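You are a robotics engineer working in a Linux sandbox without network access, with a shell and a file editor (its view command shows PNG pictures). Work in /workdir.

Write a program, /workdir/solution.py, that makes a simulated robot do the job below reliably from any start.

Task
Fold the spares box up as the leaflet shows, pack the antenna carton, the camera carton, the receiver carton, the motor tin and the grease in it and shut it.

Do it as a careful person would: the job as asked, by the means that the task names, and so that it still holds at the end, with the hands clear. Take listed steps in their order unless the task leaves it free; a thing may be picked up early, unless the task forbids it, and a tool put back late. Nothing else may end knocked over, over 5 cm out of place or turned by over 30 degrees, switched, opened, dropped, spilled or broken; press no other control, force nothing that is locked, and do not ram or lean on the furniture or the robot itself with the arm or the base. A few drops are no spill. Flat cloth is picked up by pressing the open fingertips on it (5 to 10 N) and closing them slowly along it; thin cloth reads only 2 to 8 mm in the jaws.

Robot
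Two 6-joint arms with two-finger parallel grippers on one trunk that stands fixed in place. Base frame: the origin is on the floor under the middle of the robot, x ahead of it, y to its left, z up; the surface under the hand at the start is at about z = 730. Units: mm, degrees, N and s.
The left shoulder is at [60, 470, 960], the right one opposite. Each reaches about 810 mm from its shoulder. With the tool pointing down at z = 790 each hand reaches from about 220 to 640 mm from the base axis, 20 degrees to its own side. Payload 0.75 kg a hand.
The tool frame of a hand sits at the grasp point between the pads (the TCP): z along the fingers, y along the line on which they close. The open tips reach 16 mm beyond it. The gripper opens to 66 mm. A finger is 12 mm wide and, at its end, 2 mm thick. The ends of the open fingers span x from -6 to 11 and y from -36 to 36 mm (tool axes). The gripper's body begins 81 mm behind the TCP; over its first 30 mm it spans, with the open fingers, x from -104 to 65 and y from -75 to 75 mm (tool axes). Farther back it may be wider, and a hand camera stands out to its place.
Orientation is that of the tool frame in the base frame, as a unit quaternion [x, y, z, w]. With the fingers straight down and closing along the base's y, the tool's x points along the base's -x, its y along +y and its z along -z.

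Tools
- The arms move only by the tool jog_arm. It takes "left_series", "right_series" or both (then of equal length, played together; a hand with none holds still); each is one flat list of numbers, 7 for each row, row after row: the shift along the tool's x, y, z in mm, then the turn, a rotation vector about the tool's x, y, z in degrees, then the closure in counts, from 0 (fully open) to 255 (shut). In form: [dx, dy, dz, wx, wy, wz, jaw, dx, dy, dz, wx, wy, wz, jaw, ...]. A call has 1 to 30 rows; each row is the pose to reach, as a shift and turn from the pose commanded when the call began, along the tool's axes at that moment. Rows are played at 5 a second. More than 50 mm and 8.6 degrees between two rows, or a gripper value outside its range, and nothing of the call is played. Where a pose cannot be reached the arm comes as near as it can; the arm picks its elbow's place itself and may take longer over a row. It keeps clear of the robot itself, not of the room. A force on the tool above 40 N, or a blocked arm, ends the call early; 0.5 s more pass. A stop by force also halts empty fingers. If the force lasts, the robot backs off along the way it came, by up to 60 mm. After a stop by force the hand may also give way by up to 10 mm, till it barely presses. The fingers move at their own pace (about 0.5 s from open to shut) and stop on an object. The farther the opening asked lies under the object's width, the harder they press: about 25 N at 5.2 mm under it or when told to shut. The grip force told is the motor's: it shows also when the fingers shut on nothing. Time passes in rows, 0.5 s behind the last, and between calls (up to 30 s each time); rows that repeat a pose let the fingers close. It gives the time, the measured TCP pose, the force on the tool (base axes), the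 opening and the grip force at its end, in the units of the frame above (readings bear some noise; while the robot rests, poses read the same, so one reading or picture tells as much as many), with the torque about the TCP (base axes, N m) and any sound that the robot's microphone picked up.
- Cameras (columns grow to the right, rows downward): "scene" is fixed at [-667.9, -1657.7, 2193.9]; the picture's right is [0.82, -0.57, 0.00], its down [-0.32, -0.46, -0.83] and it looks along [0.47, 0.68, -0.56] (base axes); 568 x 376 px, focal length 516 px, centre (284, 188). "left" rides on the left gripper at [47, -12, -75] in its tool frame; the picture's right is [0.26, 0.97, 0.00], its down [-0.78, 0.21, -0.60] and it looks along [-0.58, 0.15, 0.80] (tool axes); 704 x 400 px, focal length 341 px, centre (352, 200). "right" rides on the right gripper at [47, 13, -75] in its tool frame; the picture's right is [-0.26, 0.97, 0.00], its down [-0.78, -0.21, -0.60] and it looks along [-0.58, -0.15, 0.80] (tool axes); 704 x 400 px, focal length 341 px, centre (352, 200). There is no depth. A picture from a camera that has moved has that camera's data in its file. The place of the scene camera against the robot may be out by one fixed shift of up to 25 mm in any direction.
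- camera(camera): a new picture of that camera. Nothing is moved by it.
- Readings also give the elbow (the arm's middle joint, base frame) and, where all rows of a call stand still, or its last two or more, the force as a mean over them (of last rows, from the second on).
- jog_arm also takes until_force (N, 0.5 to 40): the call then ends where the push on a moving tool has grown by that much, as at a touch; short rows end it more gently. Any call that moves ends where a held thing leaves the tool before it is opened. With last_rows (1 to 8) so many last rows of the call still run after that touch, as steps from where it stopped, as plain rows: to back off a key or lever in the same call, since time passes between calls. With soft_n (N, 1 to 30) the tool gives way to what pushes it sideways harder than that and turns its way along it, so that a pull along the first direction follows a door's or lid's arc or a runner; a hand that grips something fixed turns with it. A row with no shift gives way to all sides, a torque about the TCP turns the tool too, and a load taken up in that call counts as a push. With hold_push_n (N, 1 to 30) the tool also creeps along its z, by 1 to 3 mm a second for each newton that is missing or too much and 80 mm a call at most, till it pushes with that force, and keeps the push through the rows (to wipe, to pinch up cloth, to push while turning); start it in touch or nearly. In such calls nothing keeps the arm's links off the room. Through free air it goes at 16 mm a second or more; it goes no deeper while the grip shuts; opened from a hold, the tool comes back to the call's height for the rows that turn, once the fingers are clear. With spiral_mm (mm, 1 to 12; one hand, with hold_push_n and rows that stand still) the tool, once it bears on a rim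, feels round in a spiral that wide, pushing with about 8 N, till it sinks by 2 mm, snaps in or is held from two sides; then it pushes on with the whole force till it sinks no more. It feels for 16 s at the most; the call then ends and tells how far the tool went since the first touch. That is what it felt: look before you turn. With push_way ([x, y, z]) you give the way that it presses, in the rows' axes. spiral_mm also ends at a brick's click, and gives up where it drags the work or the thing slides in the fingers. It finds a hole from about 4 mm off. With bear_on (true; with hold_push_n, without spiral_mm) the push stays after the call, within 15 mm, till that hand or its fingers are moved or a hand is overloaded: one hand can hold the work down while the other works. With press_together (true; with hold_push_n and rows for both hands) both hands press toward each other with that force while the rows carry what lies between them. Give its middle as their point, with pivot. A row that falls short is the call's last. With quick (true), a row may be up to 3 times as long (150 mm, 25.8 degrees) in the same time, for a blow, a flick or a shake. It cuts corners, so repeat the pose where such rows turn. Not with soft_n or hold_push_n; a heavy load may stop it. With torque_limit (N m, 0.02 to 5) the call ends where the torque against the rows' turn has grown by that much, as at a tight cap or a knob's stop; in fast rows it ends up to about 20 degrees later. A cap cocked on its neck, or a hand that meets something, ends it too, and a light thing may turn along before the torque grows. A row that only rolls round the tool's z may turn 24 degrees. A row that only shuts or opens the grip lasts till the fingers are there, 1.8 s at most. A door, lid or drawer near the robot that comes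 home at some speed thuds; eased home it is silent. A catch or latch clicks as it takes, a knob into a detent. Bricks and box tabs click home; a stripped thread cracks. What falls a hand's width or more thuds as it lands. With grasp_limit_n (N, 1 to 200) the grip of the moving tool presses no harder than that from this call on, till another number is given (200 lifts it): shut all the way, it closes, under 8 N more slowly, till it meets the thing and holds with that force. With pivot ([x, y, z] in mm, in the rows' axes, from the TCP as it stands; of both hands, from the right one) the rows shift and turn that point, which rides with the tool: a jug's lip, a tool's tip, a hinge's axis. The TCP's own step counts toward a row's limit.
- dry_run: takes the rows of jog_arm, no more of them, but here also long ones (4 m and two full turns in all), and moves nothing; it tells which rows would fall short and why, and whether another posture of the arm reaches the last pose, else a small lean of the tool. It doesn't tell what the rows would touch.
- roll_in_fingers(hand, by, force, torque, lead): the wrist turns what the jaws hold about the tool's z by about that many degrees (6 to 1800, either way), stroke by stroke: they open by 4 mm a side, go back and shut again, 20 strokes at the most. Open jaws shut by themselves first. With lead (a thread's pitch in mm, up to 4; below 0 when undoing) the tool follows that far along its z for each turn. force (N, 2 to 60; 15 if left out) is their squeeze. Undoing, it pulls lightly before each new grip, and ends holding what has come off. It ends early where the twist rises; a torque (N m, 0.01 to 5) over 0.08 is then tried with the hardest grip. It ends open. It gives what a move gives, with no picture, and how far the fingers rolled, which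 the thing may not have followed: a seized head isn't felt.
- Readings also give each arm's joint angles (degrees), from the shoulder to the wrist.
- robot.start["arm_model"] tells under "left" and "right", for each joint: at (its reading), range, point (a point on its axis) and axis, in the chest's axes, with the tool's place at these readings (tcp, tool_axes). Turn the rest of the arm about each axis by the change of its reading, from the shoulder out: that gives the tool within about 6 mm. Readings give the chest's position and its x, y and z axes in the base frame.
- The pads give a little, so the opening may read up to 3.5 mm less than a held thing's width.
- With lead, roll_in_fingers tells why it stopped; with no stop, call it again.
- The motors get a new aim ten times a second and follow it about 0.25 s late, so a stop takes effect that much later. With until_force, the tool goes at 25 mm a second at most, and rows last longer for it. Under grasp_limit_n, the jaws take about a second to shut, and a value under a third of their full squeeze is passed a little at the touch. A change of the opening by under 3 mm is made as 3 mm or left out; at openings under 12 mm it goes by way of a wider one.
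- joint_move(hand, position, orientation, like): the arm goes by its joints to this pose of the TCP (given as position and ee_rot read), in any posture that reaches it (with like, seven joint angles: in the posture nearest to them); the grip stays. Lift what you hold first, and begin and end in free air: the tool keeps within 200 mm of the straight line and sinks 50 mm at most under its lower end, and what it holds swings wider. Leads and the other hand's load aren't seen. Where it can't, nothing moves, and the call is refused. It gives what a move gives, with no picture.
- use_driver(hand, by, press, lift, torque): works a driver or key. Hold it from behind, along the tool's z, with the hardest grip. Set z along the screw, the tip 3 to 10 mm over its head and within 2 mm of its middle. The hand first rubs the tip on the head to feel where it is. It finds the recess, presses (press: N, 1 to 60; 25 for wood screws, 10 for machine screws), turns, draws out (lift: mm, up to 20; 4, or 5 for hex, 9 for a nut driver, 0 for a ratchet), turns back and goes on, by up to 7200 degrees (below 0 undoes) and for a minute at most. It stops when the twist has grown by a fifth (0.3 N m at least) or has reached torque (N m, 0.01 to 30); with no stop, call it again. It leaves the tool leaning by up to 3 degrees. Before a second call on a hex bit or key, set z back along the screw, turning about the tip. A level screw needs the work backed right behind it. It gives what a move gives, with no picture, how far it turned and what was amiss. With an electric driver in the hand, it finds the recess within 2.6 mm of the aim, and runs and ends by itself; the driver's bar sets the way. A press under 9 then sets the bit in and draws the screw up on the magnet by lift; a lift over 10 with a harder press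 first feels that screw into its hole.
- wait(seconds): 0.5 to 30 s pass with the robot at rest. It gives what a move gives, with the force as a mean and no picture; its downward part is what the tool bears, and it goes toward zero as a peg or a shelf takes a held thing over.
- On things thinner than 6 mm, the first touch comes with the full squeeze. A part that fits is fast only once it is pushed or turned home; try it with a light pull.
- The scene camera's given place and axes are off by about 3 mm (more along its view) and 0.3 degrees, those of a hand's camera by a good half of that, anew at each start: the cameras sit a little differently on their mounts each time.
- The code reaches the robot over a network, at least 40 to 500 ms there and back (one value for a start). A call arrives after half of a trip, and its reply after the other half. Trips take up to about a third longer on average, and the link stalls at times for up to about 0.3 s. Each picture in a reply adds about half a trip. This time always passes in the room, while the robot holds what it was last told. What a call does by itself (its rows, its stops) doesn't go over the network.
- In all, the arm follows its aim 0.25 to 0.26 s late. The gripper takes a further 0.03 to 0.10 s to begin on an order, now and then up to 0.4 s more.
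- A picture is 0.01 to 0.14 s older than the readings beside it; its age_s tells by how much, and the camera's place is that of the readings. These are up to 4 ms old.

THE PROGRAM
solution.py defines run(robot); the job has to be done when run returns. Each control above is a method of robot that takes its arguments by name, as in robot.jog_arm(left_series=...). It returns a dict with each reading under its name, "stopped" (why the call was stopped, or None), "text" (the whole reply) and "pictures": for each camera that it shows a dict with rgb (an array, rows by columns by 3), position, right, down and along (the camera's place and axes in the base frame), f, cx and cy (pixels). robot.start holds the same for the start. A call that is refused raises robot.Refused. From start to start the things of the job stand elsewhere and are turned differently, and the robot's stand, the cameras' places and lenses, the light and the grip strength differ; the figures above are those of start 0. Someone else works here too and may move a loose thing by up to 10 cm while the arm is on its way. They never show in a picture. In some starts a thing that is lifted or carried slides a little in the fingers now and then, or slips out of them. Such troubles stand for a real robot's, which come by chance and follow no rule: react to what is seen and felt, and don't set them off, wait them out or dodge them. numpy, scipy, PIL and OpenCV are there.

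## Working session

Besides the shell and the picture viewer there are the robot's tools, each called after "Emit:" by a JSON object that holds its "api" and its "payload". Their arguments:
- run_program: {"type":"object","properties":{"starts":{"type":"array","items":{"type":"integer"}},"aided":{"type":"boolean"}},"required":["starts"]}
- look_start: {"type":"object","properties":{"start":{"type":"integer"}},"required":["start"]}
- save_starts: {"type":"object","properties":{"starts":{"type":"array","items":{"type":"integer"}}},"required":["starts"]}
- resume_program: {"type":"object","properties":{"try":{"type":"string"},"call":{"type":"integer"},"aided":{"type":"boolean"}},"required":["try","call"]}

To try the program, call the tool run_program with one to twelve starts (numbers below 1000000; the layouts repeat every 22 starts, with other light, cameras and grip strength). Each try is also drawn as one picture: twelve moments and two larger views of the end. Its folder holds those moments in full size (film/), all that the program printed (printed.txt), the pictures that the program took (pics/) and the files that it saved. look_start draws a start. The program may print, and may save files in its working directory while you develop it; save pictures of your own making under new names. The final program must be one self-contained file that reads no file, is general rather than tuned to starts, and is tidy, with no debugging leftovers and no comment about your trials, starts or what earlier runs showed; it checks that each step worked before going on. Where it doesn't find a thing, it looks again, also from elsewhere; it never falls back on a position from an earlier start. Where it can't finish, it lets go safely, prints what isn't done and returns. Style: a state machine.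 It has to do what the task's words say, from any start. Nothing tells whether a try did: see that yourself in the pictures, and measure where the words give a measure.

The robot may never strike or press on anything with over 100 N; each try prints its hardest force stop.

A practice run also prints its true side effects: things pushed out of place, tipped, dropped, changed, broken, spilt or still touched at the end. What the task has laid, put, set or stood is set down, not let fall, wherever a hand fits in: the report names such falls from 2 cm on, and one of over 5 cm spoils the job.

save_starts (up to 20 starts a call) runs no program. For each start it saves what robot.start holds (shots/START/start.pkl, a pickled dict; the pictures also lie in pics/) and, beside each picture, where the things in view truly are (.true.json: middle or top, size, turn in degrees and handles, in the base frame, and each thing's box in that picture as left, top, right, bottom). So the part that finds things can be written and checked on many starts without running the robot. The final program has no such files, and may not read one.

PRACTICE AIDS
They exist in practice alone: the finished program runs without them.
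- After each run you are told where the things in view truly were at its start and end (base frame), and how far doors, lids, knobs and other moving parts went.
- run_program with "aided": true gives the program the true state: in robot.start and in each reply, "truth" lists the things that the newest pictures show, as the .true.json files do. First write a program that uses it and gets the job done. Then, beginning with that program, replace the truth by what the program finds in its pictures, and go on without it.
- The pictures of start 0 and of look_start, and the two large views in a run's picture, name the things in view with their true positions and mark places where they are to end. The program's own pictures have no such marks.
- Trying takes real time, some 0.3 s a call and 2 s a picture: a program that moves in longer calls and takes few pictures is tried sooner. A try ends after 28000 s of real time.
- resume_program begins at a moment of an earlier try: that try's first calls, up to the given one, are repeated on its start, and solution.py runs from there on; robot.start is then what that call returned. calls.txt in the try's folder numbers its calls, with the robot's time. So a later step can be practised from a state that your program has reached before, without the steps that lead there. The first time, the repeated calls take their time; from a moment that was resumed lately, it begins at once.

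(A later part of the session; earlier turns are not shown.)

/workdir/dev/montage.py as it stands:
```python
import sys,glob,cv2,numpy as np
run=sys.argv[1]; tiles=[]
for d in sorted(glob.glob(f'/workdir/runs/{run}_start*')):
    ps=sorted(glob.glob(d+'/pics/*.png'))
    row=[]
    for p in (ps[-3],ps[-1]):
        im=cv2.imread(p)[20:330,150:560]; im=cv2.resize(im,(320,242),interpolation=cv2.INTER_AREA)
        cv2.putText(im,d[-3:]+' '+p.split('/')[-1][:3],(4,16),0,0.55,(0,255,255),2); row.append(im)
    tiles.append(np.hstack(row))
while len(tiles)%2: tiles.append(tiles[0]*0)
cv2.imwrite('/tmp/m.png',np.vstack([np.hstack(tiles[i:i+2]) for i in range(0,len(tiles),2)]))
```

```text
truly, parts that move: spares box right side turns from 90 (shut) to 0 (open) degrees: 0 at the start, 0 to 161.6 on the way, 89.8 at the end; spares box right back ear turns from 90 (shut) to 0 (open) degrees: 0 at the start, -78.9 to 172.1 on the way, 89.4 at the end; spares box right front ear turns from 90 (shut) to 0 (open) degrees: -0 at the start, -78.9 to 150.5 on the way, 89.6 at the end; spares box left side turns from 90 (shut) to 0 (open) degrees: 0 at the start, 0 to 161.6 on the way, 89.8 at the end; spares box left front ear turns from 90 (shut) to 0 (open) degrees: -0 at the start, -78.9 to 149.8 on the way, 89.6 at the end; spares box left back ear turns from 90 (shut) to 0 (open) degrees: 0 at the start, -78.9 to 172.1 on the way, 89.4 at the end; spares box right lid wing turns from 90 (shut) to 0 (open) degrees: 0 at the start, 0 to 171.5 on the way, 94.1 at the end; spares box back wall turns from 90 (shut) to 0 (open) degrees: -0 at the start, -0.2 to 90.6 on the way, 87.2 at the end
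The box is folded, packed and shut.

start 5001: the program ran to its end; ended at 1287 s after 551 calls; force stops 0; side effects: none; picture: runs/077_start5001/film.png
truly, at the start (base frame, mm): spares box middle [313.0, 99.0, 731.0], turned -117.0 degrees; antenna carton middle [521.0, -192.0, 740.0], turned -143.0 degrees; spares box inside top [315.0, 98.0, 733.0], turned -117.0 degrees; camera carton middle [528.0, 261.0, 740.0], turned -156.0 degrees; receiver carton middle [356.0, 348.0, 739.0], turned 70.0 degrees; motor tin middle [312.0, -108.0, 741.0], turned -87.0 degrees; grease middle [410.0, -196.0, 740.0], turned 111.0 degrees; spares box right back ear middle [338.0, -36.0, 731.0], turned to 0.0 degrees (shut 90.0, open 0.0); spares box right side middle [264.0, 1.0, 731.0], turned to 0.0 degrees (shut 90.0, open 0.0); spares box right lid wing middle [416.0, -64.0, 731.0], turned to 0.0 degrees (shut 90.0, open 0.0); spares box right front ear middle [186.0, 41.0, 731.0], turned to -0.0 degrees (shut 90.0, open 0.0); spares box left side middle [362.0, 196.0, 731.0], turned to 0.0 degrees (shut 90.0, open 0.0); spares box back wall middle [388.0, 61.0, 731.0], turned to -0.0 degrees (shut 90.0, open 0.0); spares box left back ear middle [437.0, 158.0, 731.0], turned to 0.0 degrees (shut 90.0, open 0.0); spares box left front ear middle [285.0, 235.0, 731.0], turned to -0.0 degrees (shut 90.0, open 0.0); spares box lid middle [459.0, 25.0, 731.0], turned to -0.0 degrees (shut 90.0, open 0.0)
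truly, at the end (base frame, mm): spares box middle [324.0, -32.0, 731.0], turned 0.0 degrees; spares box inside top [324.0, -30.0, 733.0], turned 0.0 degrees; race tray middle [268.0, -330.0, 742.0], turned -90.0 degrees; spares box wall top middle [325.0, -90.0, 776.0], turned to 92.3 degrees (shut 90.0, open 0.0); spares box front wall middle [325.0, -93.0, 754.0], turned to 89.4 degrees (shut 90.0, open 0.0); spares box inner wall middle [325.0, -86.0, 754.0], turned to 86.7 degrees (shut 90.0, open 0.0); spares box lid flap middle [325.0, -82.0, 752.0], turned to 83.9 degrees (shut 90.0, open 0.0); spares box lid middle [324.0, -25.0, 773.0], turned to 95.6 degrees (shut 90.0, open 0.0); spares box back wall middle [324.0, 31.0, 754.0], turned to 87.4 degrees (shut 90.0, open 0.0); spares box right side middle [411.0, -31.0, 754.0], turned to 89.8 degrees (shut 90.0, open 0.0); spares box right lid wing middle [405.0, -26.0, 757.0], turned to 93.7 degrees (shut 90.0, open 0.0); spares box left side middle [238.0, -32.0, 754.0], turned to 89.9 degrees (shut 90.0, open 0.0); spares box left back ear middle [263.0, 27.0, 754.0], turned to 89.4 degrees (shut 90.0, open 0.0); spares box left lid wing middle [244.0, -27.0, 757.0], turned to 94.5 degrees (shut 90.0, open 0.0); box leaflet middle [702.0, 244.0, 863.0], turned -83.0 degrees
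truly, parts that move: spares box right back ear turns from 90 (shut) to 0 (open) degrees: 0 at the start, -78.9 to 172 on the way, 89.4 at the end; spares box right side turns from 90 (shut) to 0 (open) degrees: 0 at the start, -0.1 to 161.6 on the way, 89.8 at the end; spares box right lid wing turns from 90 (shut) to 0 (open) degrees: 0 at the start, 0 to 169.6 on the way, 93.7 at the end; spares box right front ear turns from 90 (shut) to 0 (open) degrees: -0 at the start, -78.9 to 150.1 on the way, 89.6 at the end; spares box left side turns from 90 (shut) to 0 (open) degrees: 0 at the start, 0 to 161.8 on the way, 89.9 at the end; spares box back wall turns from 90 (shut) to 0 (open) degrees: -0 at the start, -0.2 to 90.8 on the way, 87.4 at the end; spares box left back ear turns from 90 (shut) to 0 (open) degrees: 0 at the start, -78.9 to 172 on the way, 89.4 at the end; spares box left front ear turns from 90 (shut) to 0 (open) degrees: -0 at the start, -78.9 to 148.1 on the way, 89.6 at the end
The box is folded, packed and shut.

start 5002: the program ran to its end; ended at 1265 s after 604 calls; force stops 0; side effects: none; picture: runs/077_start5002/film.png
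truly, at the start (base frame, mm): spares box middle [304.0, 112.0, 731.0], turned -109.0 degrees; antenna carton middle [350.0, -247.0, 740.0], turned 80.0 degrees; spares box inside top [306.0, 112.0, 733.0], turned -109.0 degrees; camera carton middle [339.0, 300.0, 740.0], turned -122.0 degrees; receiver carton middle [470.0, 269.0, 739.0], turned -137.0 degrees; motor tin middle [405.0, -130.0, 741.0], turned -40.0 degrees; grease middle [418.0, -203.0, 740.0], turned -121.0 degrees; spares box right back ear middle [347.0, -18.0, 731.0], turned to 0.0 degrees (shut 90.0, open 0.0); spares box right lid wing middle [428.0, -36.0, 731.0], turned to 0.0 degrees (shut 90.0, open 0.0); spares box right side middle [268.0, 9.0, 731.0], turned to 0.0 degrees (shut 90.0, open 0.0); spares box left side middle [340.0, 215.0, 731.0], turned to 0.0 degrees (shut 90.0, open 0.0); spares box front wall middle [225.0, 140.0, 731.0], turned to -0.0 degrees (shut 90.0, open 0.0); spares box back wall middle [383.0, 84.0, 731.0], turned to -0.0 degrees (shut 90.0, open 0.0); spares box left back ear middle [419.0, 187.0, 731.0], turned to 0.0 degrees (shut 90.0, open 0.0); spares box left front ear middle [259.0, 244.0, 731.0], turned to -0.0 degrees (shut 90.0, open 0.0); spares box wall top middle [200.0, 149.0, 731.0], turned to -0.0 degrees (shut 90.0, open 0.0)
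truly, at the end (base frame, mm): spares box middle [328.0, -25.0, 731.0], turned 0.0 degrees; spares box inside top [328.0, -23.0, 733.0], turned 0.0 degrees; race tray middle [268.0, -380.0, 742.0], turned -90.0 degrees; spares box wall top middle [327.0, -83.0, 776.0], turned to 93.0 degrees (shut 90.0, open 0.0); spares box front wall middle [327.0, -87.0, 754.0], turned to 89.4 degrees (shut 90.0, open 0.0); spares box inner wall middle [327.0, -79.0, 754.0], turned to 86.1 degrees (shut 90.0, open 0.0); spares box lid flap middle [328.0, -75.0, 757.0], turned to 85.9 degrees (shut 90.0, open 0.0); spares box left front ear middle [269.0, -83.0, 754.0], turned to 89.6 degrees (shut 90.0, open 0.0); spares box lid middle [328.0, -18.0, 776.0], turned to 93.6 degrees (shut 90.0, open 0.0); spares box back wall middle [328.0, 38.0, 754.0], turned to 87.3 degrees (shut 90.0, open 0.0); spares box left back ear middle [267.0, 34.0, 754.0], turned to 89.4 degrees (shut 90.0, open 0.0); spares box right side middle [414.0, -25.0, 754.0], turned to 89.7 degrees (shut 90.0, open 0.0); spares box right lid wing middle [409.0, -21.0, 759.0], turned to 91.6 degrees (shut 90.0, open 0.0); spares box left lid wing middle [246.0, -19.0, 759.0], turned to 91.8 degrees (shut 90.0, open 0.0); spares box left side middle [241.0, -24.0, 754.0], turned to 89.7 degrees (shut 90.0, open 0.0)
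truly, parts that move: spares box right back ear turns from 90 (shut) to 0 (open) degrees: 0 at the start, -78.8 to 172 on the way, 89.4 at the end; spares box right lid wing turns from 90 (shut) to 0 (open) degrees: 0 at the start, 0 to 167.7 on the way, 91.6 at the end; spares box right side turns from 90 (shut) to 0 (open) degrees: 0 at the start, 0 to 161.6 on the way, 89.7 at the end; spares box left side turns from 90 (shut) to 0 (open) degrees: 0 at the start, 0 to 161.8 on the way, 89.7 at the end; spares box front wall turns from 90 (shut) to 0 (open) degrees: -0 at the start, -0.1 to 90.6 on the way, 89.4 at the end; spares box back wall turns from 90 (shut) to 0 (open) degrees: -0 at the start, -0.1 to 90.6 on the way, 87.3 at the end; spares box left back ear turns from 90 (shut) to 0 (open) degrees: 0 at the start, -78.9 to 172 on the way, 89.4 at the end; spares box left front ear turns from 90 (shut) to 0 (open) degrees: -0 at the start, -78.9 to 146.4 on the way, 89.6 at the end
Trouble while trying to shut the lid: stopped in row 1 (right hand): the held thing left the tool; the commanded pose is now the measured one
The box is folded, packed and shut.

start 5003: the program ran to its end; ended at 1195 s after 552 calls; force stops 0; side effects: none; picture: runs/077_start5003/film.png
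truly, at the start (base frame, mm): spares box middle [341.0, 108.0, 731.0], turned -65.0 degrees; antenna carton middle [532.0, -78.0, 740.0], turned 34.0 degrees; spares box inside top [342.0, 109.0, 733.0], turned -65.0 degrees; camera carton middle [348.0, 329.0, 740.0], turned -67.0 degrees; receiver carton middle [426.0, 341.0, 739.0], turned -27.0 degrees; motor tin middle [389.0, -97.0, 741.0], turned -158.0 degrees; grease middle [440.0, -240.0, 740.0], turned -39.0 degrees; spares box left back ear middle [371.0, 242.0, 731.0], turned to 0.0 degrees (shut 90.0, open 0.0); spares box left side middle [295.0, 207.0, 731.0], turned to 0.0 degrees (shut 90.0, open 0.0); spares box back wall middle [417.0, 144.0, 731.0], turned to -0.0 degrees (shut 90.0, open 0.0); spares box left lid wing middle [450.0, 268.0, 731.0], turned to 0.0 degrees (shut 90.0, open 0.0); spares box lid middle [489.0, 177.0, 731.0], turned to -0.0 degrees (shut 90.0, open 0.0); spares box right front ear middle [308.0, -27.0, 731.0], turned to -0.0 degrees (shut 90.0, open 0.0); spares box left front ear middle [216.0, 171.0, 731.0], turned to -0.0 degrees (shut 90.0, open 0.0); spares box front wall middle [264.0, 73.0, 731.0], turned to -0.0 degrees (shut 90.0, open 0.0); spares box right side middle [387.0, 9.0, 731.0], turned to 0.0 degrees (shut 90.0, open 0.0)
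truly, at the end (base frame, mm): spares box middle [328.0, -32.0, 731.0], turned 0.0 degrees; spares box inside top [328.0, -30.0, 733.0], turned 0.0 degrees; race tray middle [318.0, -330.0, 742.0], turned -90.0 degrees; spares box wall top middle [329.0, -90.0, 776.0], turned to 91.9 degrees (shut 90.0, open 0.0); spares box front wall middle [329.0, -94.0, 754.0], turned to 89.3 degrees (shut 90.0, open 0.0); spares box inner wall middle [329.0, -86.0, 754.0], turned to 87.2 degrees (shut 90.0, open 0.0); spares box lid flap middle [329.0, -82.0, 755.0], turned to 85.0 degrees (shut 90.0, open 0.0); spares box lid middle [328.0, -25.0, 775.0], turned to 94.6 degrees (shut 90.0, open 0.0); spares box back wall middle [328.0, 31.0, 754.0], turned to 87.3 degrees (shut 90.0, open 0.0); spares box right side middle [415.0, -31.0, 754.0], turned to 89.6 degrees (shut 90.0, open 0.0); spares box right lid wing middle [410.0, -26.0, 758.0], turned to 92.3 degrees (shut 90.0, open 0.0); spares box left back ear middle [267.0, 26.0, 754.0], turned to 89.4 degrees (shut 90.0, open 0.0); spares box left side middle [242.0, -32.0, 754.0], turned to 89.8 degrees (shut 90.0, open 0.0); spares box left lid wing middle [247.0, -27.0, 758.0], turned to 92.4 degrees (shut 90.0, open 0.0); box leaflet middle [739.0, 155.0, 863.0], turned -83.0 degrees
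truly, parts that move: spares box left back ear turns from 90 (shut) to 0 (open) degrees: 0 at the start, -78.9 to 172 on the way, 89.4 at the end; spares box left side turns from 90 (shut) to 0 (open) degrees: 0 at the start, -0.1 to 161.7 on the way, 89.8 at the end; spares box back wall turns from 90 (shut) to 0 (open) degrees: -0 at the start, -0.2 to 90.7 on the way, 87.3 at the end; spares box left lid wing turns from 90 (shut) to 0 (open) degrees: 0 at the start, 0 to 168.7 on the way, 92.4 at the end; spares box lid turns from 90 (shut) to 0 (open) degrees: -0 at the start, -0.3 to 94.6 on the way, 94.6 at the end; spares box right front ear turns from 90 (shut) to 0 (open) degrees: -0 at the start, -78.9 to 150.4 on the way, 89.6 at the end; spares box left front ear turns from 90 (shut) to 0 (open) degrees: -0 at the start, -78.9 to 151.9 on the way, 89.6 at the end; spares box front wall turns from 90 (shut) to 0 (open) degrees: -0 at the start, -0.1 to 90.7 on the way, 89.3 at the end
The box is folded, packed and shut.

start 5004: the program ran to its end; ended at 1261 s after 562 calls; force stops 0; side effects: none; picture: runs/077_start5004/film.png
truly, at the start (base frame, mm): spares box middle [303.0, 109.0, 731.0], turned -120.0 degrees; antenna carton middle [401.0, -105.0, 740.0], turned 174.0 degrees; spares box inside top [305.0, 108.0, 733.0], turned -120.0 degrees; camera carton middle [307.0, 357.0, 740.0], turned -132.0 degrees; receiver carton middle [489.0, 314.0, 739.0], turned -126.0 degrees; motor tin middle [377.0, -277.0, 741.0], turned -135.0 degrees; grease middle [373.0, -159.0, 740.0], turned 82.0 degrees; spares box right lid wing middle [397.0, -60.0, 731.0], turned to 0.0 degrees (shut 90.0, open 0.0); spares box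 right back ear middle [321.0, -27.0, 731.0], turned to 0.0 degrees (shut 90.0, open 0.0); spares box right side middle [248.0, 15.0, 731.0], turned to 0.0 degrees (shut 90.0, open 0.0); spares box lid middle [444.0, 27.0, 731.0], turned to -0.0 degrees (shut 90.0, open 0.0); spares box back wall middle [376.0, 67.0, 731.0], turned to -0.0 degrees (shut 90.0, open 0.0); spares box lid flap middle [509.0, -11.0, 731.0], turned to 0.0 degrees (shut 90.0, open 0.0); spares box right front ear middle [173.0, 58.0, 731.0], turned to -0.0 degrees (shut 90.0, open 0.0); spares box left side middle [358.0, 203.0, 731.0], turned to 0.0 degrees (shut 90.0, open 0.0); spares box left lid wing middle [496.0, 110.0, 731.0], turned to 0.0 degrees (shut 90.0, open 0.0)
truly, at the end (base frame, mm): spares box middle [337.0, -31.0, 731.0], turned 1.0 degrees; spares box inside top [337.0, -29.0, 733.0], turned 1.0 degrees; race tray middle [268.0, -380.0, 742.0], turned -90.0 degrees; spares box wall top middle [338.0, -89.0, 776.0], turned to 93.5 degrees (shut 90.0, open 0.0); spares box front wall middle [338.0, -93.0, 754.0], turned to 89.4 degrees (shut 90.0, open 0.0); spares box inner wall middle [338.0, -85.0, 754.0], turned to 85.5 degrees (shut 90.0, open 0.0); spares box lid flap middle [338.0, -81.0, 752.0], turned to 83.9 degrees (shut 90.0, open 0.0); spares box lid middle [337.0, -24.0, 773.0], turned to 95.6 degrees (shut 90.0, open 0.0); spares box back wall middle [337.0, 32.0, 754.0], turned to 87.4 degrees (shut 90.0, open 0.0); spares box left side middle [251.0, -32.0, 754.0], turned to 89.8 degrees (shut 90.0, open 0.0); spares box left back ear middle [276.0, 27.0, 754.0], turned to 89.4 degrees (shut 90.0, open 0.0); spares box left lid wing middle [257.0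, -26.0, 757.0], turned to 96.6 degrees (shut 90.0, open 0.0); spares box right side middle [424.0, -30.0, 754.0], turned to 89.8 degrees (shut 90.0, open 0.0); spares box right lid wing middle [418.0, -25.0, 757.0], turned to 95.0 degrees (shut 90.0, open 0.0)
truly, parts that move: spares box right lid wing turns from 90 (shut) to 0 (open) degrees: 0 at the start, 0 to 171.1 on the way, 95 at the end; spares box right back ear turns from 90 (shut) to 0 (open) degrees: 0 at the start, -78.9 to 172.1 on the way, 89.4 at the end; spares box right side turns from 90 (shut) to 0 (open) degrees: 0 at the start, 0 to 161.5 on the way, 89.8 at the end; spares box lid turns from 90 (shut) to 0 (open) degrees: -0 at the start, -0.2 to 95.8 on the way, 95.6 at the end; spares box back wall turns from 90 (shut) to 0 (open) degrees: -0 at the start, -0.1 to 90.8 on the way, 87.4 at the end; spares box lid flap turns from 90 (shut) to 0 (open) degrees: 0 at the start, 0 to 131.3 on the way, 83.9 at the end; spares box right front ear turns from 90 (shut) to 0 (open) degrees: -0 at the start, -78.9 to 149 on the way, 89.6 at the end; spares box left side turns from 90 (shut) to 0 (open) degrees: 0 at the start, -0.1 to 161.6 on the way, 89.8 at the end
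The box is folded, packed and shut.

start 5005: the program ran to its end; ended at 1183 s after 574 calls; force stops 0; side effects: none; picture: runs/077_start5005/film.png
truly, at the start (base frame, mm): spares box middle [328.0, 70.0, 731.0], turned -118.0 degrees; antenna carton middle [584.0, -138.0, 740.0], turned -13.0 degrees; spares box inside top [330.0, 69.0, 733.0], turned -118.0 degrees; camera carton middle [509.0, 265.0, 740.0], turned -26.0 degrees; receiver carton middle [387.0, 317.0, 739.0], turned -142.0 degrees; grease middle [401.0, -167.0, 740.0], turned 56.0 degrees; spares box right lid wing middle [428.0, -95.0, 731.0], turned to 0.0 degrees (shut 90.0, open 0.0); spares box lid middle [472.0, -7.0, 731.0], turned to -0.0 degrees (shut 90.0, open 0.0); spares box back wall middle [402.0, 30.0, 731.0], turned to -0.0 degrees (shut 90.0, open 0.0); spares box right side middle [277.0, -26.0, 731.0], turned to 0.0 degrees (shut 90.0, open 0.0); spares box lid flap middle [538.0, -42.0, 731.0], turned to 0.0 degrees (shut 90.0, open 0.0); spares box left side middle [379.0, 166.0, 731.0], turned to 0.0 degrees (shut 90.0, open 0.0); spares box left front ear middle [303.0, 207.0, 731.0], turned to -0.0 degrees (shut 90.0, open 0.0); spares box left back ear middle [453.0, 127.0, 731.0], turned to 0.0 degrees (shut 90.0, open 0.0); spares box left lid wing middle [521.0, 79.0, 731.0], turned to 0.0 degrees (shut 90.0, open 0.0); spares box right front ear middle [200.0, 15.0, 731.0], turned to -0.0 degrees (shut 90.0, open 0.0)
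truly, at the end (base frame, mm): spares box middle [324.0, -39.0, 731.0], turned -1.0 degrees; spares box inside top [324.0, -38.0, 733.0], turned -1.0 degrees; race tray middle [318.0, -380.0, 742.0], turned -90.0 degrees; spares box wall top middle [322.0, -98.0, 776.0], turned to 93.9 degrees (shut 90.0, open 0.0); spares box front wall middle [322.0, -101.0, 754.0], turned to 89.4 degrees (shut 90.0, open 0.0); spares box inner wall middle [322.0, -94.0, 754.0], turned to 85.1 degrees (shut 90.0, open 0.0); spares box lid flap middle [322.0, -90.0, 758.0], turned to 86.6 degrees (shut 90.0, open 0.0); spares box left front ear middle [264.0, -96.0, 754.0], turned to 89.6 degrees (shut 90.0, open 0.0); spares box lid middle [324.0, -32.0, 776.0], turned to 92.9 degrees (shut 90.0, open 0.0); spares box right lid wing middle [405.0, -37.0, 760.0], turned to 90.9 degrees (shut 90.0, open 0.0); spares box right side middle [410.0, -41.0, 754.0], turned to 89.8 degrees (shut 90.0, open 0.0); spares box back wall middle [325.0, 23.0, 754.0], turned to 87.2 degrees (shut 90.0, open 0.0); spares box left lid wing middle [242.0, -33.0, 760.0], turned to 90.2 degrees (shut 90.0, open 0.0); spares box left side middle [237.0, -37.0, 754.0], turned to 89.8 degrees (shut 90.0, open 0.0); spares box left back ear middle [264.0, 20.0, 754.0], turned to 89.4 degrees (shut 90.0, open 0.0); box leaflet middle [731.0, 148.0, 863.0], turned -82.0 degrees
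truly, parts that move: spares box right lid wing turns from 90 (shut) to 0 (open) degrees: 0 at the start, 0 to 168.5 on the way, 90.9 at the end; spares box lid turns from 90 (shut) to 0 (open) degrees: -0 at the start, -0.3 to 93 on the way, 92.9 at the end; spares box back wall turns from 90 (shut) to 0 (open) degrees: -0 at the start, -0.1 to 90.7 on the way, 87.2 at the end; spares box right side turns from 90 (shut) to 0 (open) degrees: 0 at the start, 0 to 161.7 on the way, 89.8 at the end; spares box lid flap turns from 90 (shut) to 0 (open) degrees: 0 at the start, 0 to 127.9 on the way, 86.6 at the end; spares box left side turns from 90 (shut) to 0 (open) degrees: 0 at the start, 0 to 161.7 on the way, 89.8 at the end; spares box left front ear turns from 90 (shut) to 0 (open) degrees: -0 at the start, -78.8 to 151 on the way, 89.6 at the end; spares box left back ear turns from 90 (shut) to 0 (open) degrees: 0 at the start, -78.9 to 172.1 on the way, 89.4 at the end
The box is folded, packed and shut.

start 5006: the program ran to its end; ended at 1217 s after 578 calls; force stops 0; side effects: none; picture: runs/077_start5006/film.png
truly, at the start (base frame, mm): spares box middle [315.0, 42.0, 731.0], turned -67.0 degrees; antenna carton middle [488.0, -126.0, 740.0], turned 122.0 degrees; spares box inside top [317.0, 42.0, 733.0], turned -67.0 degrees; camera carton middle [452.0, 325.0, 740.0], turned 91.0 degrees; receiver carton middle [401.0, 259.0, 739.0], turned 17.0 degrees; motor tin middle [383.0, -235.0, 741.0], turned 108.0 degrees; grease middle [564.0, -152.0, 740.0], turned 144.0 degrees; spares box left lid wing middle [428.0, 198.0, 731.0], turned to 0.0 degrees (shut 90.0, open 0.0); spares box left back ear middle [349.0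, 175.0, 731.0], turned to 0.0 degrees (shut 90.0, open 0.0); spares box right front ear middle [279.0, -93.0, 731.0], turned to -0.0 degrees (shut 90.0, open 0.0); spares box right side middle [359.0, -59.0, 731.0], turned to 0.0 degrees (shut 90.0, open 0.0); spares box lid middle [465.0, 107.0, 731.0], turned to -0.0 degrees (shut 90.0, open 0.0); spares box back wall middle [393.0, 75.0, 731.0], turned to -0.0 degrees (shut 90.0, open 0.0); spares box left side middle [272.0, 142.0, 731.0], turned to 0.0 degrees (shut 90.0, open 0.0); spares box lid flap middle [533.0, 136.0, 731.0], turned to 0.0 degrees (shut 90.0, open 0.0); spares box right back ear middle [435.0, -25.0, 731.0], turned to 0.0 degrees (shut 90.0, open 0.0)
truly, at the end (base frame, mm): spares box middle [320.0, -36.0, 731.0], turned -1.0 degrees; spares box inside top [320.0, -34.0, 733.0], turned -1.0 degrees; race tray middle [268.0, -380.0, 742.0], turned -90.0 degrees; spares box wall top middle [319.0, -94.0, 776.0], turned to 93.9 degrees (shut 90.0, open 0.0); spares box front wall middle [319.0, -97.0, 754.0], turned to 89.4 degrees (shut 90.0, open 0.0); spares box inner wall middle [319.0, -90.0, 754.0], turned to 85.1 degrees (shut 90.0, open 0.0); spares box lid flap middle [319.0, -86.0, 752.0], turned to 83.7 degrees (shut 90.0, open 0.0); spares box lid middle [320.0, -29.0, 773.0], turned to 95.8 degrees (shut 90.0, open 0.0); spares box back wall middle [320.0, 27.0, 754.0], turned to 87.4 degrees (shut 90.0, open 0.0); spares box right side middle [406.0, -37.0, 754.0], turned to 90.3 degrees (shut 90.0, open 0.0); spares box left side middle [233.0, -34.0, 754.0], turned to 90.3 degrees (shut 90.0, open 0.0); spares box left lid wing middle [238.0, -29.0, 757.0], turned to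 91.3 degrees (shut 90.0, open 0.0)
truly, parts that move: spares box left lid wing turns from 90 (shut) to 0 (open) degrees: 0 at the start, 0 to 165.3 on the way, 91.3 at the end; spares box left back ear turns from 90 (shut) to 0 (open) degrees: 0 at the start, -78.9 to 172 on the way, 89.4 at the end; spares box right front ear turns from 90 (shut) to 0 (open) degrees: -0 at the start, -78.9 to 152.4 on the way, 89.6 at the end; spares box right side turns from 90 (shut) to 0 (open) degrees: 0 at the start, 0 to 161.6 on the way, 90.3 at the end; spares box lid turns from 90 (shut) to 0 (open) degrees: -0 at the start, -0.2 to 95.9 on the way, 95.8 at the end; spares box back wall turns from 90 (shut) to 0 (open) degrees: -0 at the start, -0.1 to 90.8 on the way, 87.4 at the end; spares box left side turns from 90 (shut) to 0 (open) degrees: 0 at the start, 0 to 161.6 on the way, 90.3 at the end; spares box lid flap turns from 90 (shut) to 0 (open) degrees: 0 at the start, 0 to 126 on the way, 83.7 at the end
The box is folded, packed and shut.

start 5007: the program ran to its end; ended at 1222 s after 594 calls; force stops 0; side effects: none; picture: runs/077_start5007/film.png
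truly, at the start (base frame, mm): spares box middle [369.0, 60.0, 731.0], turned -78.0 degrees; antenna carton middle [406.0, -144.0, 740.0], turned -11.0 degrees; spares box inside top [371.0, 60.0, 733.0], turned -78.0 degrees; camera carton middle [626.0, 300.0, 740.0], turned -178.0 degrees; receiver carton middle [427.0, 270.0, 739.0], turned 29.0 degrees; motor tin middle [581.0, -152.0, 741.0], turned 175.0 degrees; grease middle [481.0, -224.0, 740.0], turned -106.0 degrees; spares box right side middle [391.0, -47.0, 731.0], turned to 0.0 degrees (shut 90.0, open 0.0); spares box right back ear middle [473.0, -29.0, 731.0], turned to 0.0 degrees (shut 90.0, open 0.0); spares box right front ear middle [306.0, -64.0, 731.0], turned to -0.0 degrees (shut 90.0, open 0.0); spares box right lid wing middle [552.0, -2.0, 731.0], turned to 0.0 degrees (shut 90.0, open 0.0); spares box front wall middle [286.0, 43.0, 731.0], turned to -0.0 degrees (shut 90.0, open 0.0); spares box back wall middle [451.0, 77.0, 731.0], turned to -0.0 degrees (shut 90.0, open 0.0); spares box wall top middle [261.0, 37.0, 731.0], turned to -0.0 degrees (shut 90.0, open 0.0); spares box inner wall middle [236.0, 32.0, 731.0], turned to -0.0 degrees (shut 90.0, open 0.0); spares box lid middle [529.0, 94.0, 731.0], turned to -0.0 degrees (shut 90.0, open 0.0)
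truly, at the end (base frame, mm): spares box middle [321.0, -41.0, 731.0], turned 0.0 degrees; spares box inside top [321.0, -39.0, 733.0], turned 0.0 degrees; race tray middle [368.0, -380.0, 742.0], turned -90.0 degrees; spares box wall top middle [321.0, -99.0, 777.0], turned to 89.7 degrees (shut 90.0, open 0.0); spares box front wall middle [321.0, -103.0, 754.0], turned to 89.3 degrees (shut 90.0, open 0.0); spares box inner wall middle [321.0, -95.0, 754.0], turned to 89.4 degrees (shut 90.0, open 0.0); spares box lid flap middle [321.0, -91.0, 755.0], turned to 85.3 degrees (shut 90.0, open 0.0); spares box lid middle [321.0, -34.0, 775.0], turned to 94.3 degrees (shut 90.0, open 0.0); spares box right side middle [408.0, -41.0, 754.0], turned to 89.8 degrees (shut 90.0, open 0.0); spares box back wall middle [321.0, 22.0, 754.0], turned to 87.3 degrees (shut 90.0, open 0.0); spares box right lid wing middle [402.0, -36.0, 758.0], turned to 93.8 degrees (shut 90.0, open 0.0); spares box left side middle [235.0, -41.0, 754.0], turned to 89.8 degrees (shut 90.0, open 0.0); spares box left lid wing middle [240.0, -36.0, 758.0], turned to 91.4 degrees (shut 90.0, open 0.0); spares box left back ear middle [260.0, 18.0, 754.0], turned to 89.4 degrees (shut 90.0, open 0.0)
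truly, parts that move: spares box right side turns from 90 (shut) to 0 (open) degrees: 0 at the start, 0 to 161.7 on the way, 89.8 at the end; spares box right back ear turns from 90 (shut) to 0 (open) degrees: 0 at the start, -78.9 to 172 on the way, 89.4 at the end; spares box right front ear turns from 90 (shut) to 0 (open) degrees: -0 at the start, -78.8 to 151.3 on the way, 89.6 at the end; spares box right lid wing turns from 90 (shut) to 0 (open) degrees: 0 at the start, 0 to 172 on the way, 93.8 at the end; spares box front wall turns from 90 (shut) to 0 (open) degrees: -0 at the start, -0 to 90.7 on the way, 89.3 at the end; spares box back wall turns from 90 (shut) to 0 (open) degrees: -0 at the start, -0.4 to 90.8 on the way, 87.3 at the end; spares box wall top turns from 90 (shut) to 0 (open) degrees: -0 at the start, -1.1 to 97.2 on the way, 89.7 at the end; spares box inner wall turns from 90 (shut) to 0 (open) degrees: -0 at the start, -0 to 111 on the way, 89.4 at the end
The box is folded, packed and shut.
```

```bash
cd /workdir && python dev/montage.py 077; cmp solution.py runs/077_start5007/solution.py && cmp solution.py runs/076_start212/solution.py && echo "solution.py is the tested file"; grep -nE "open\(|pickle|truth|sys\.|harness|imwrite|TODO" solution.py; python -m pyflakes solution.py; grep -H Trouble runs/07[67]_*/printed.txt | cut -c1-190
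```

```text
solution.py is the tested file
runs/076_start212/printed.txt:Trouble while trying to make room for folding: the motor tin is not well in the fingers
runs/076_start212/printed.txt:Trouble while trying to shut the lid: stopped in row 26 (right hand): the held thing left the tool; the commanded pose is now the measured one
runs/076_start215/printed.txt:Trouble while trying to pack the spares: stopped in row 5 (right hand): the held thing left the tool; the commanded pose is now the measured one
runs/076_start217/printed.txt:Trouble while trying to shut the lid: stopped in row 6 (right hand): the held thing left the tool; the commanded pose is now the measured one
runs/076_start220/printed.txt:Trouble while trying to make room for folding: the motor tin is not well in the fingers
runs/076_start223/printed.txt:Trouble while trying to pack the spares: the motor tin is not well in the fingers
runs/077_start4999/printed.txt:Trouble while trying to fold and lock the front wall: stopped in row 6 (right hand): the force on the tool passed its limit at 40 N (the readings are from afte
runs/077_start5002/printed.txt:Trouble while trying to shut the lid: stopped in row 1 (right hand): the held thing left the tool; the commanded pose is now the measured one
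python3.13: No module named pyflakes
```

View /tmp/m.png

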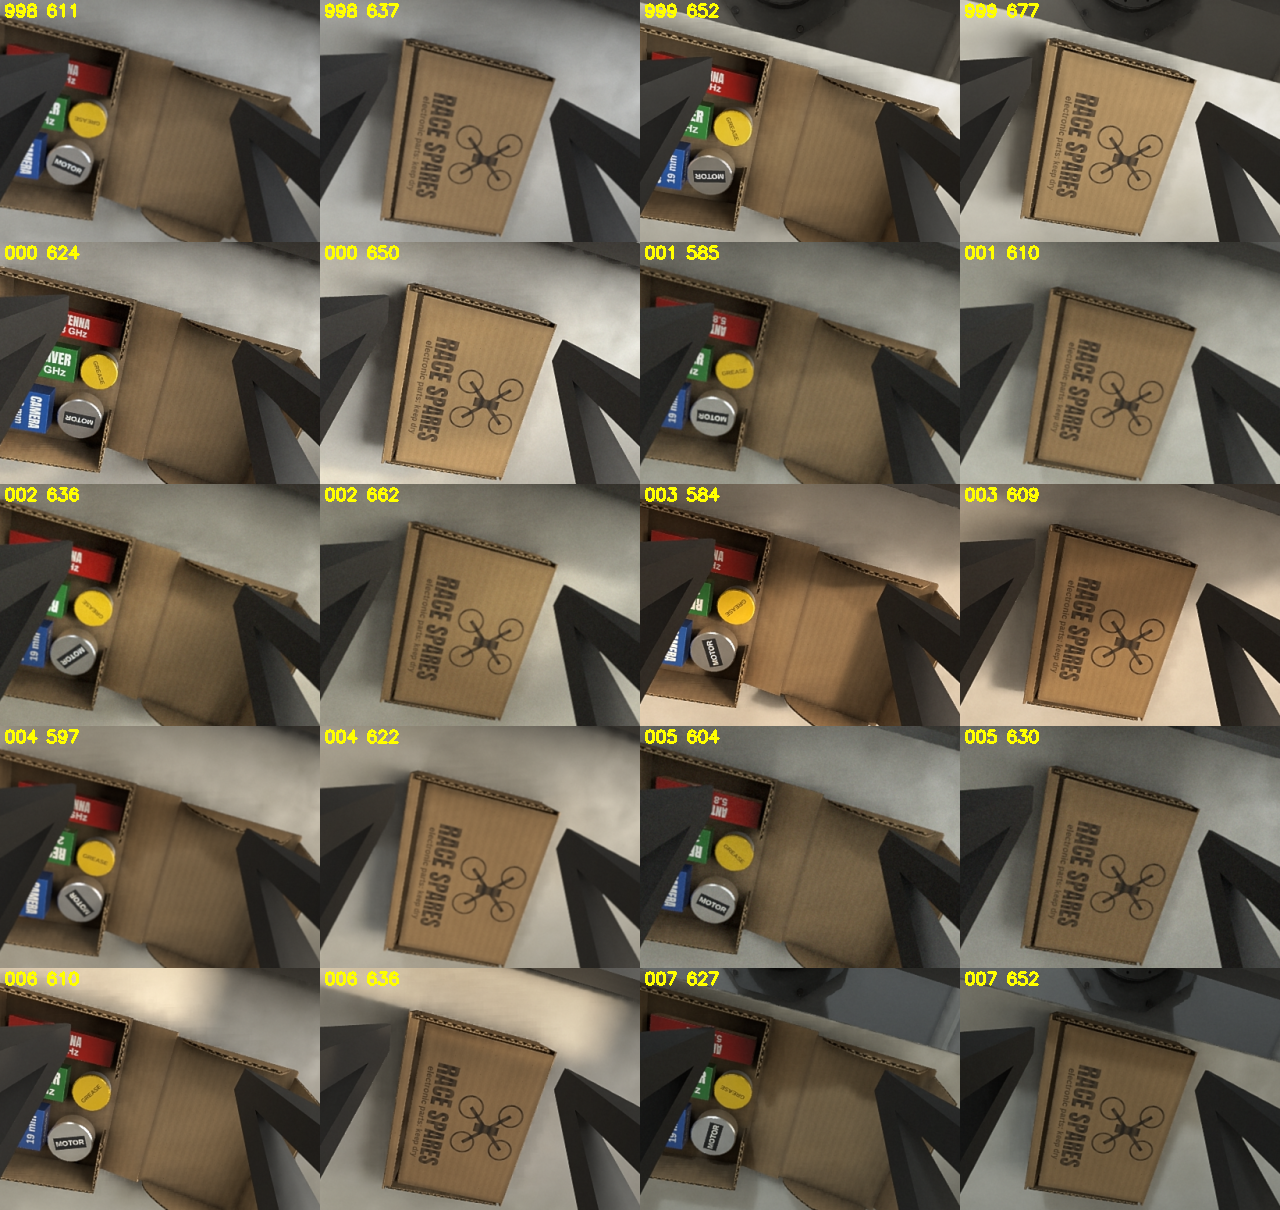

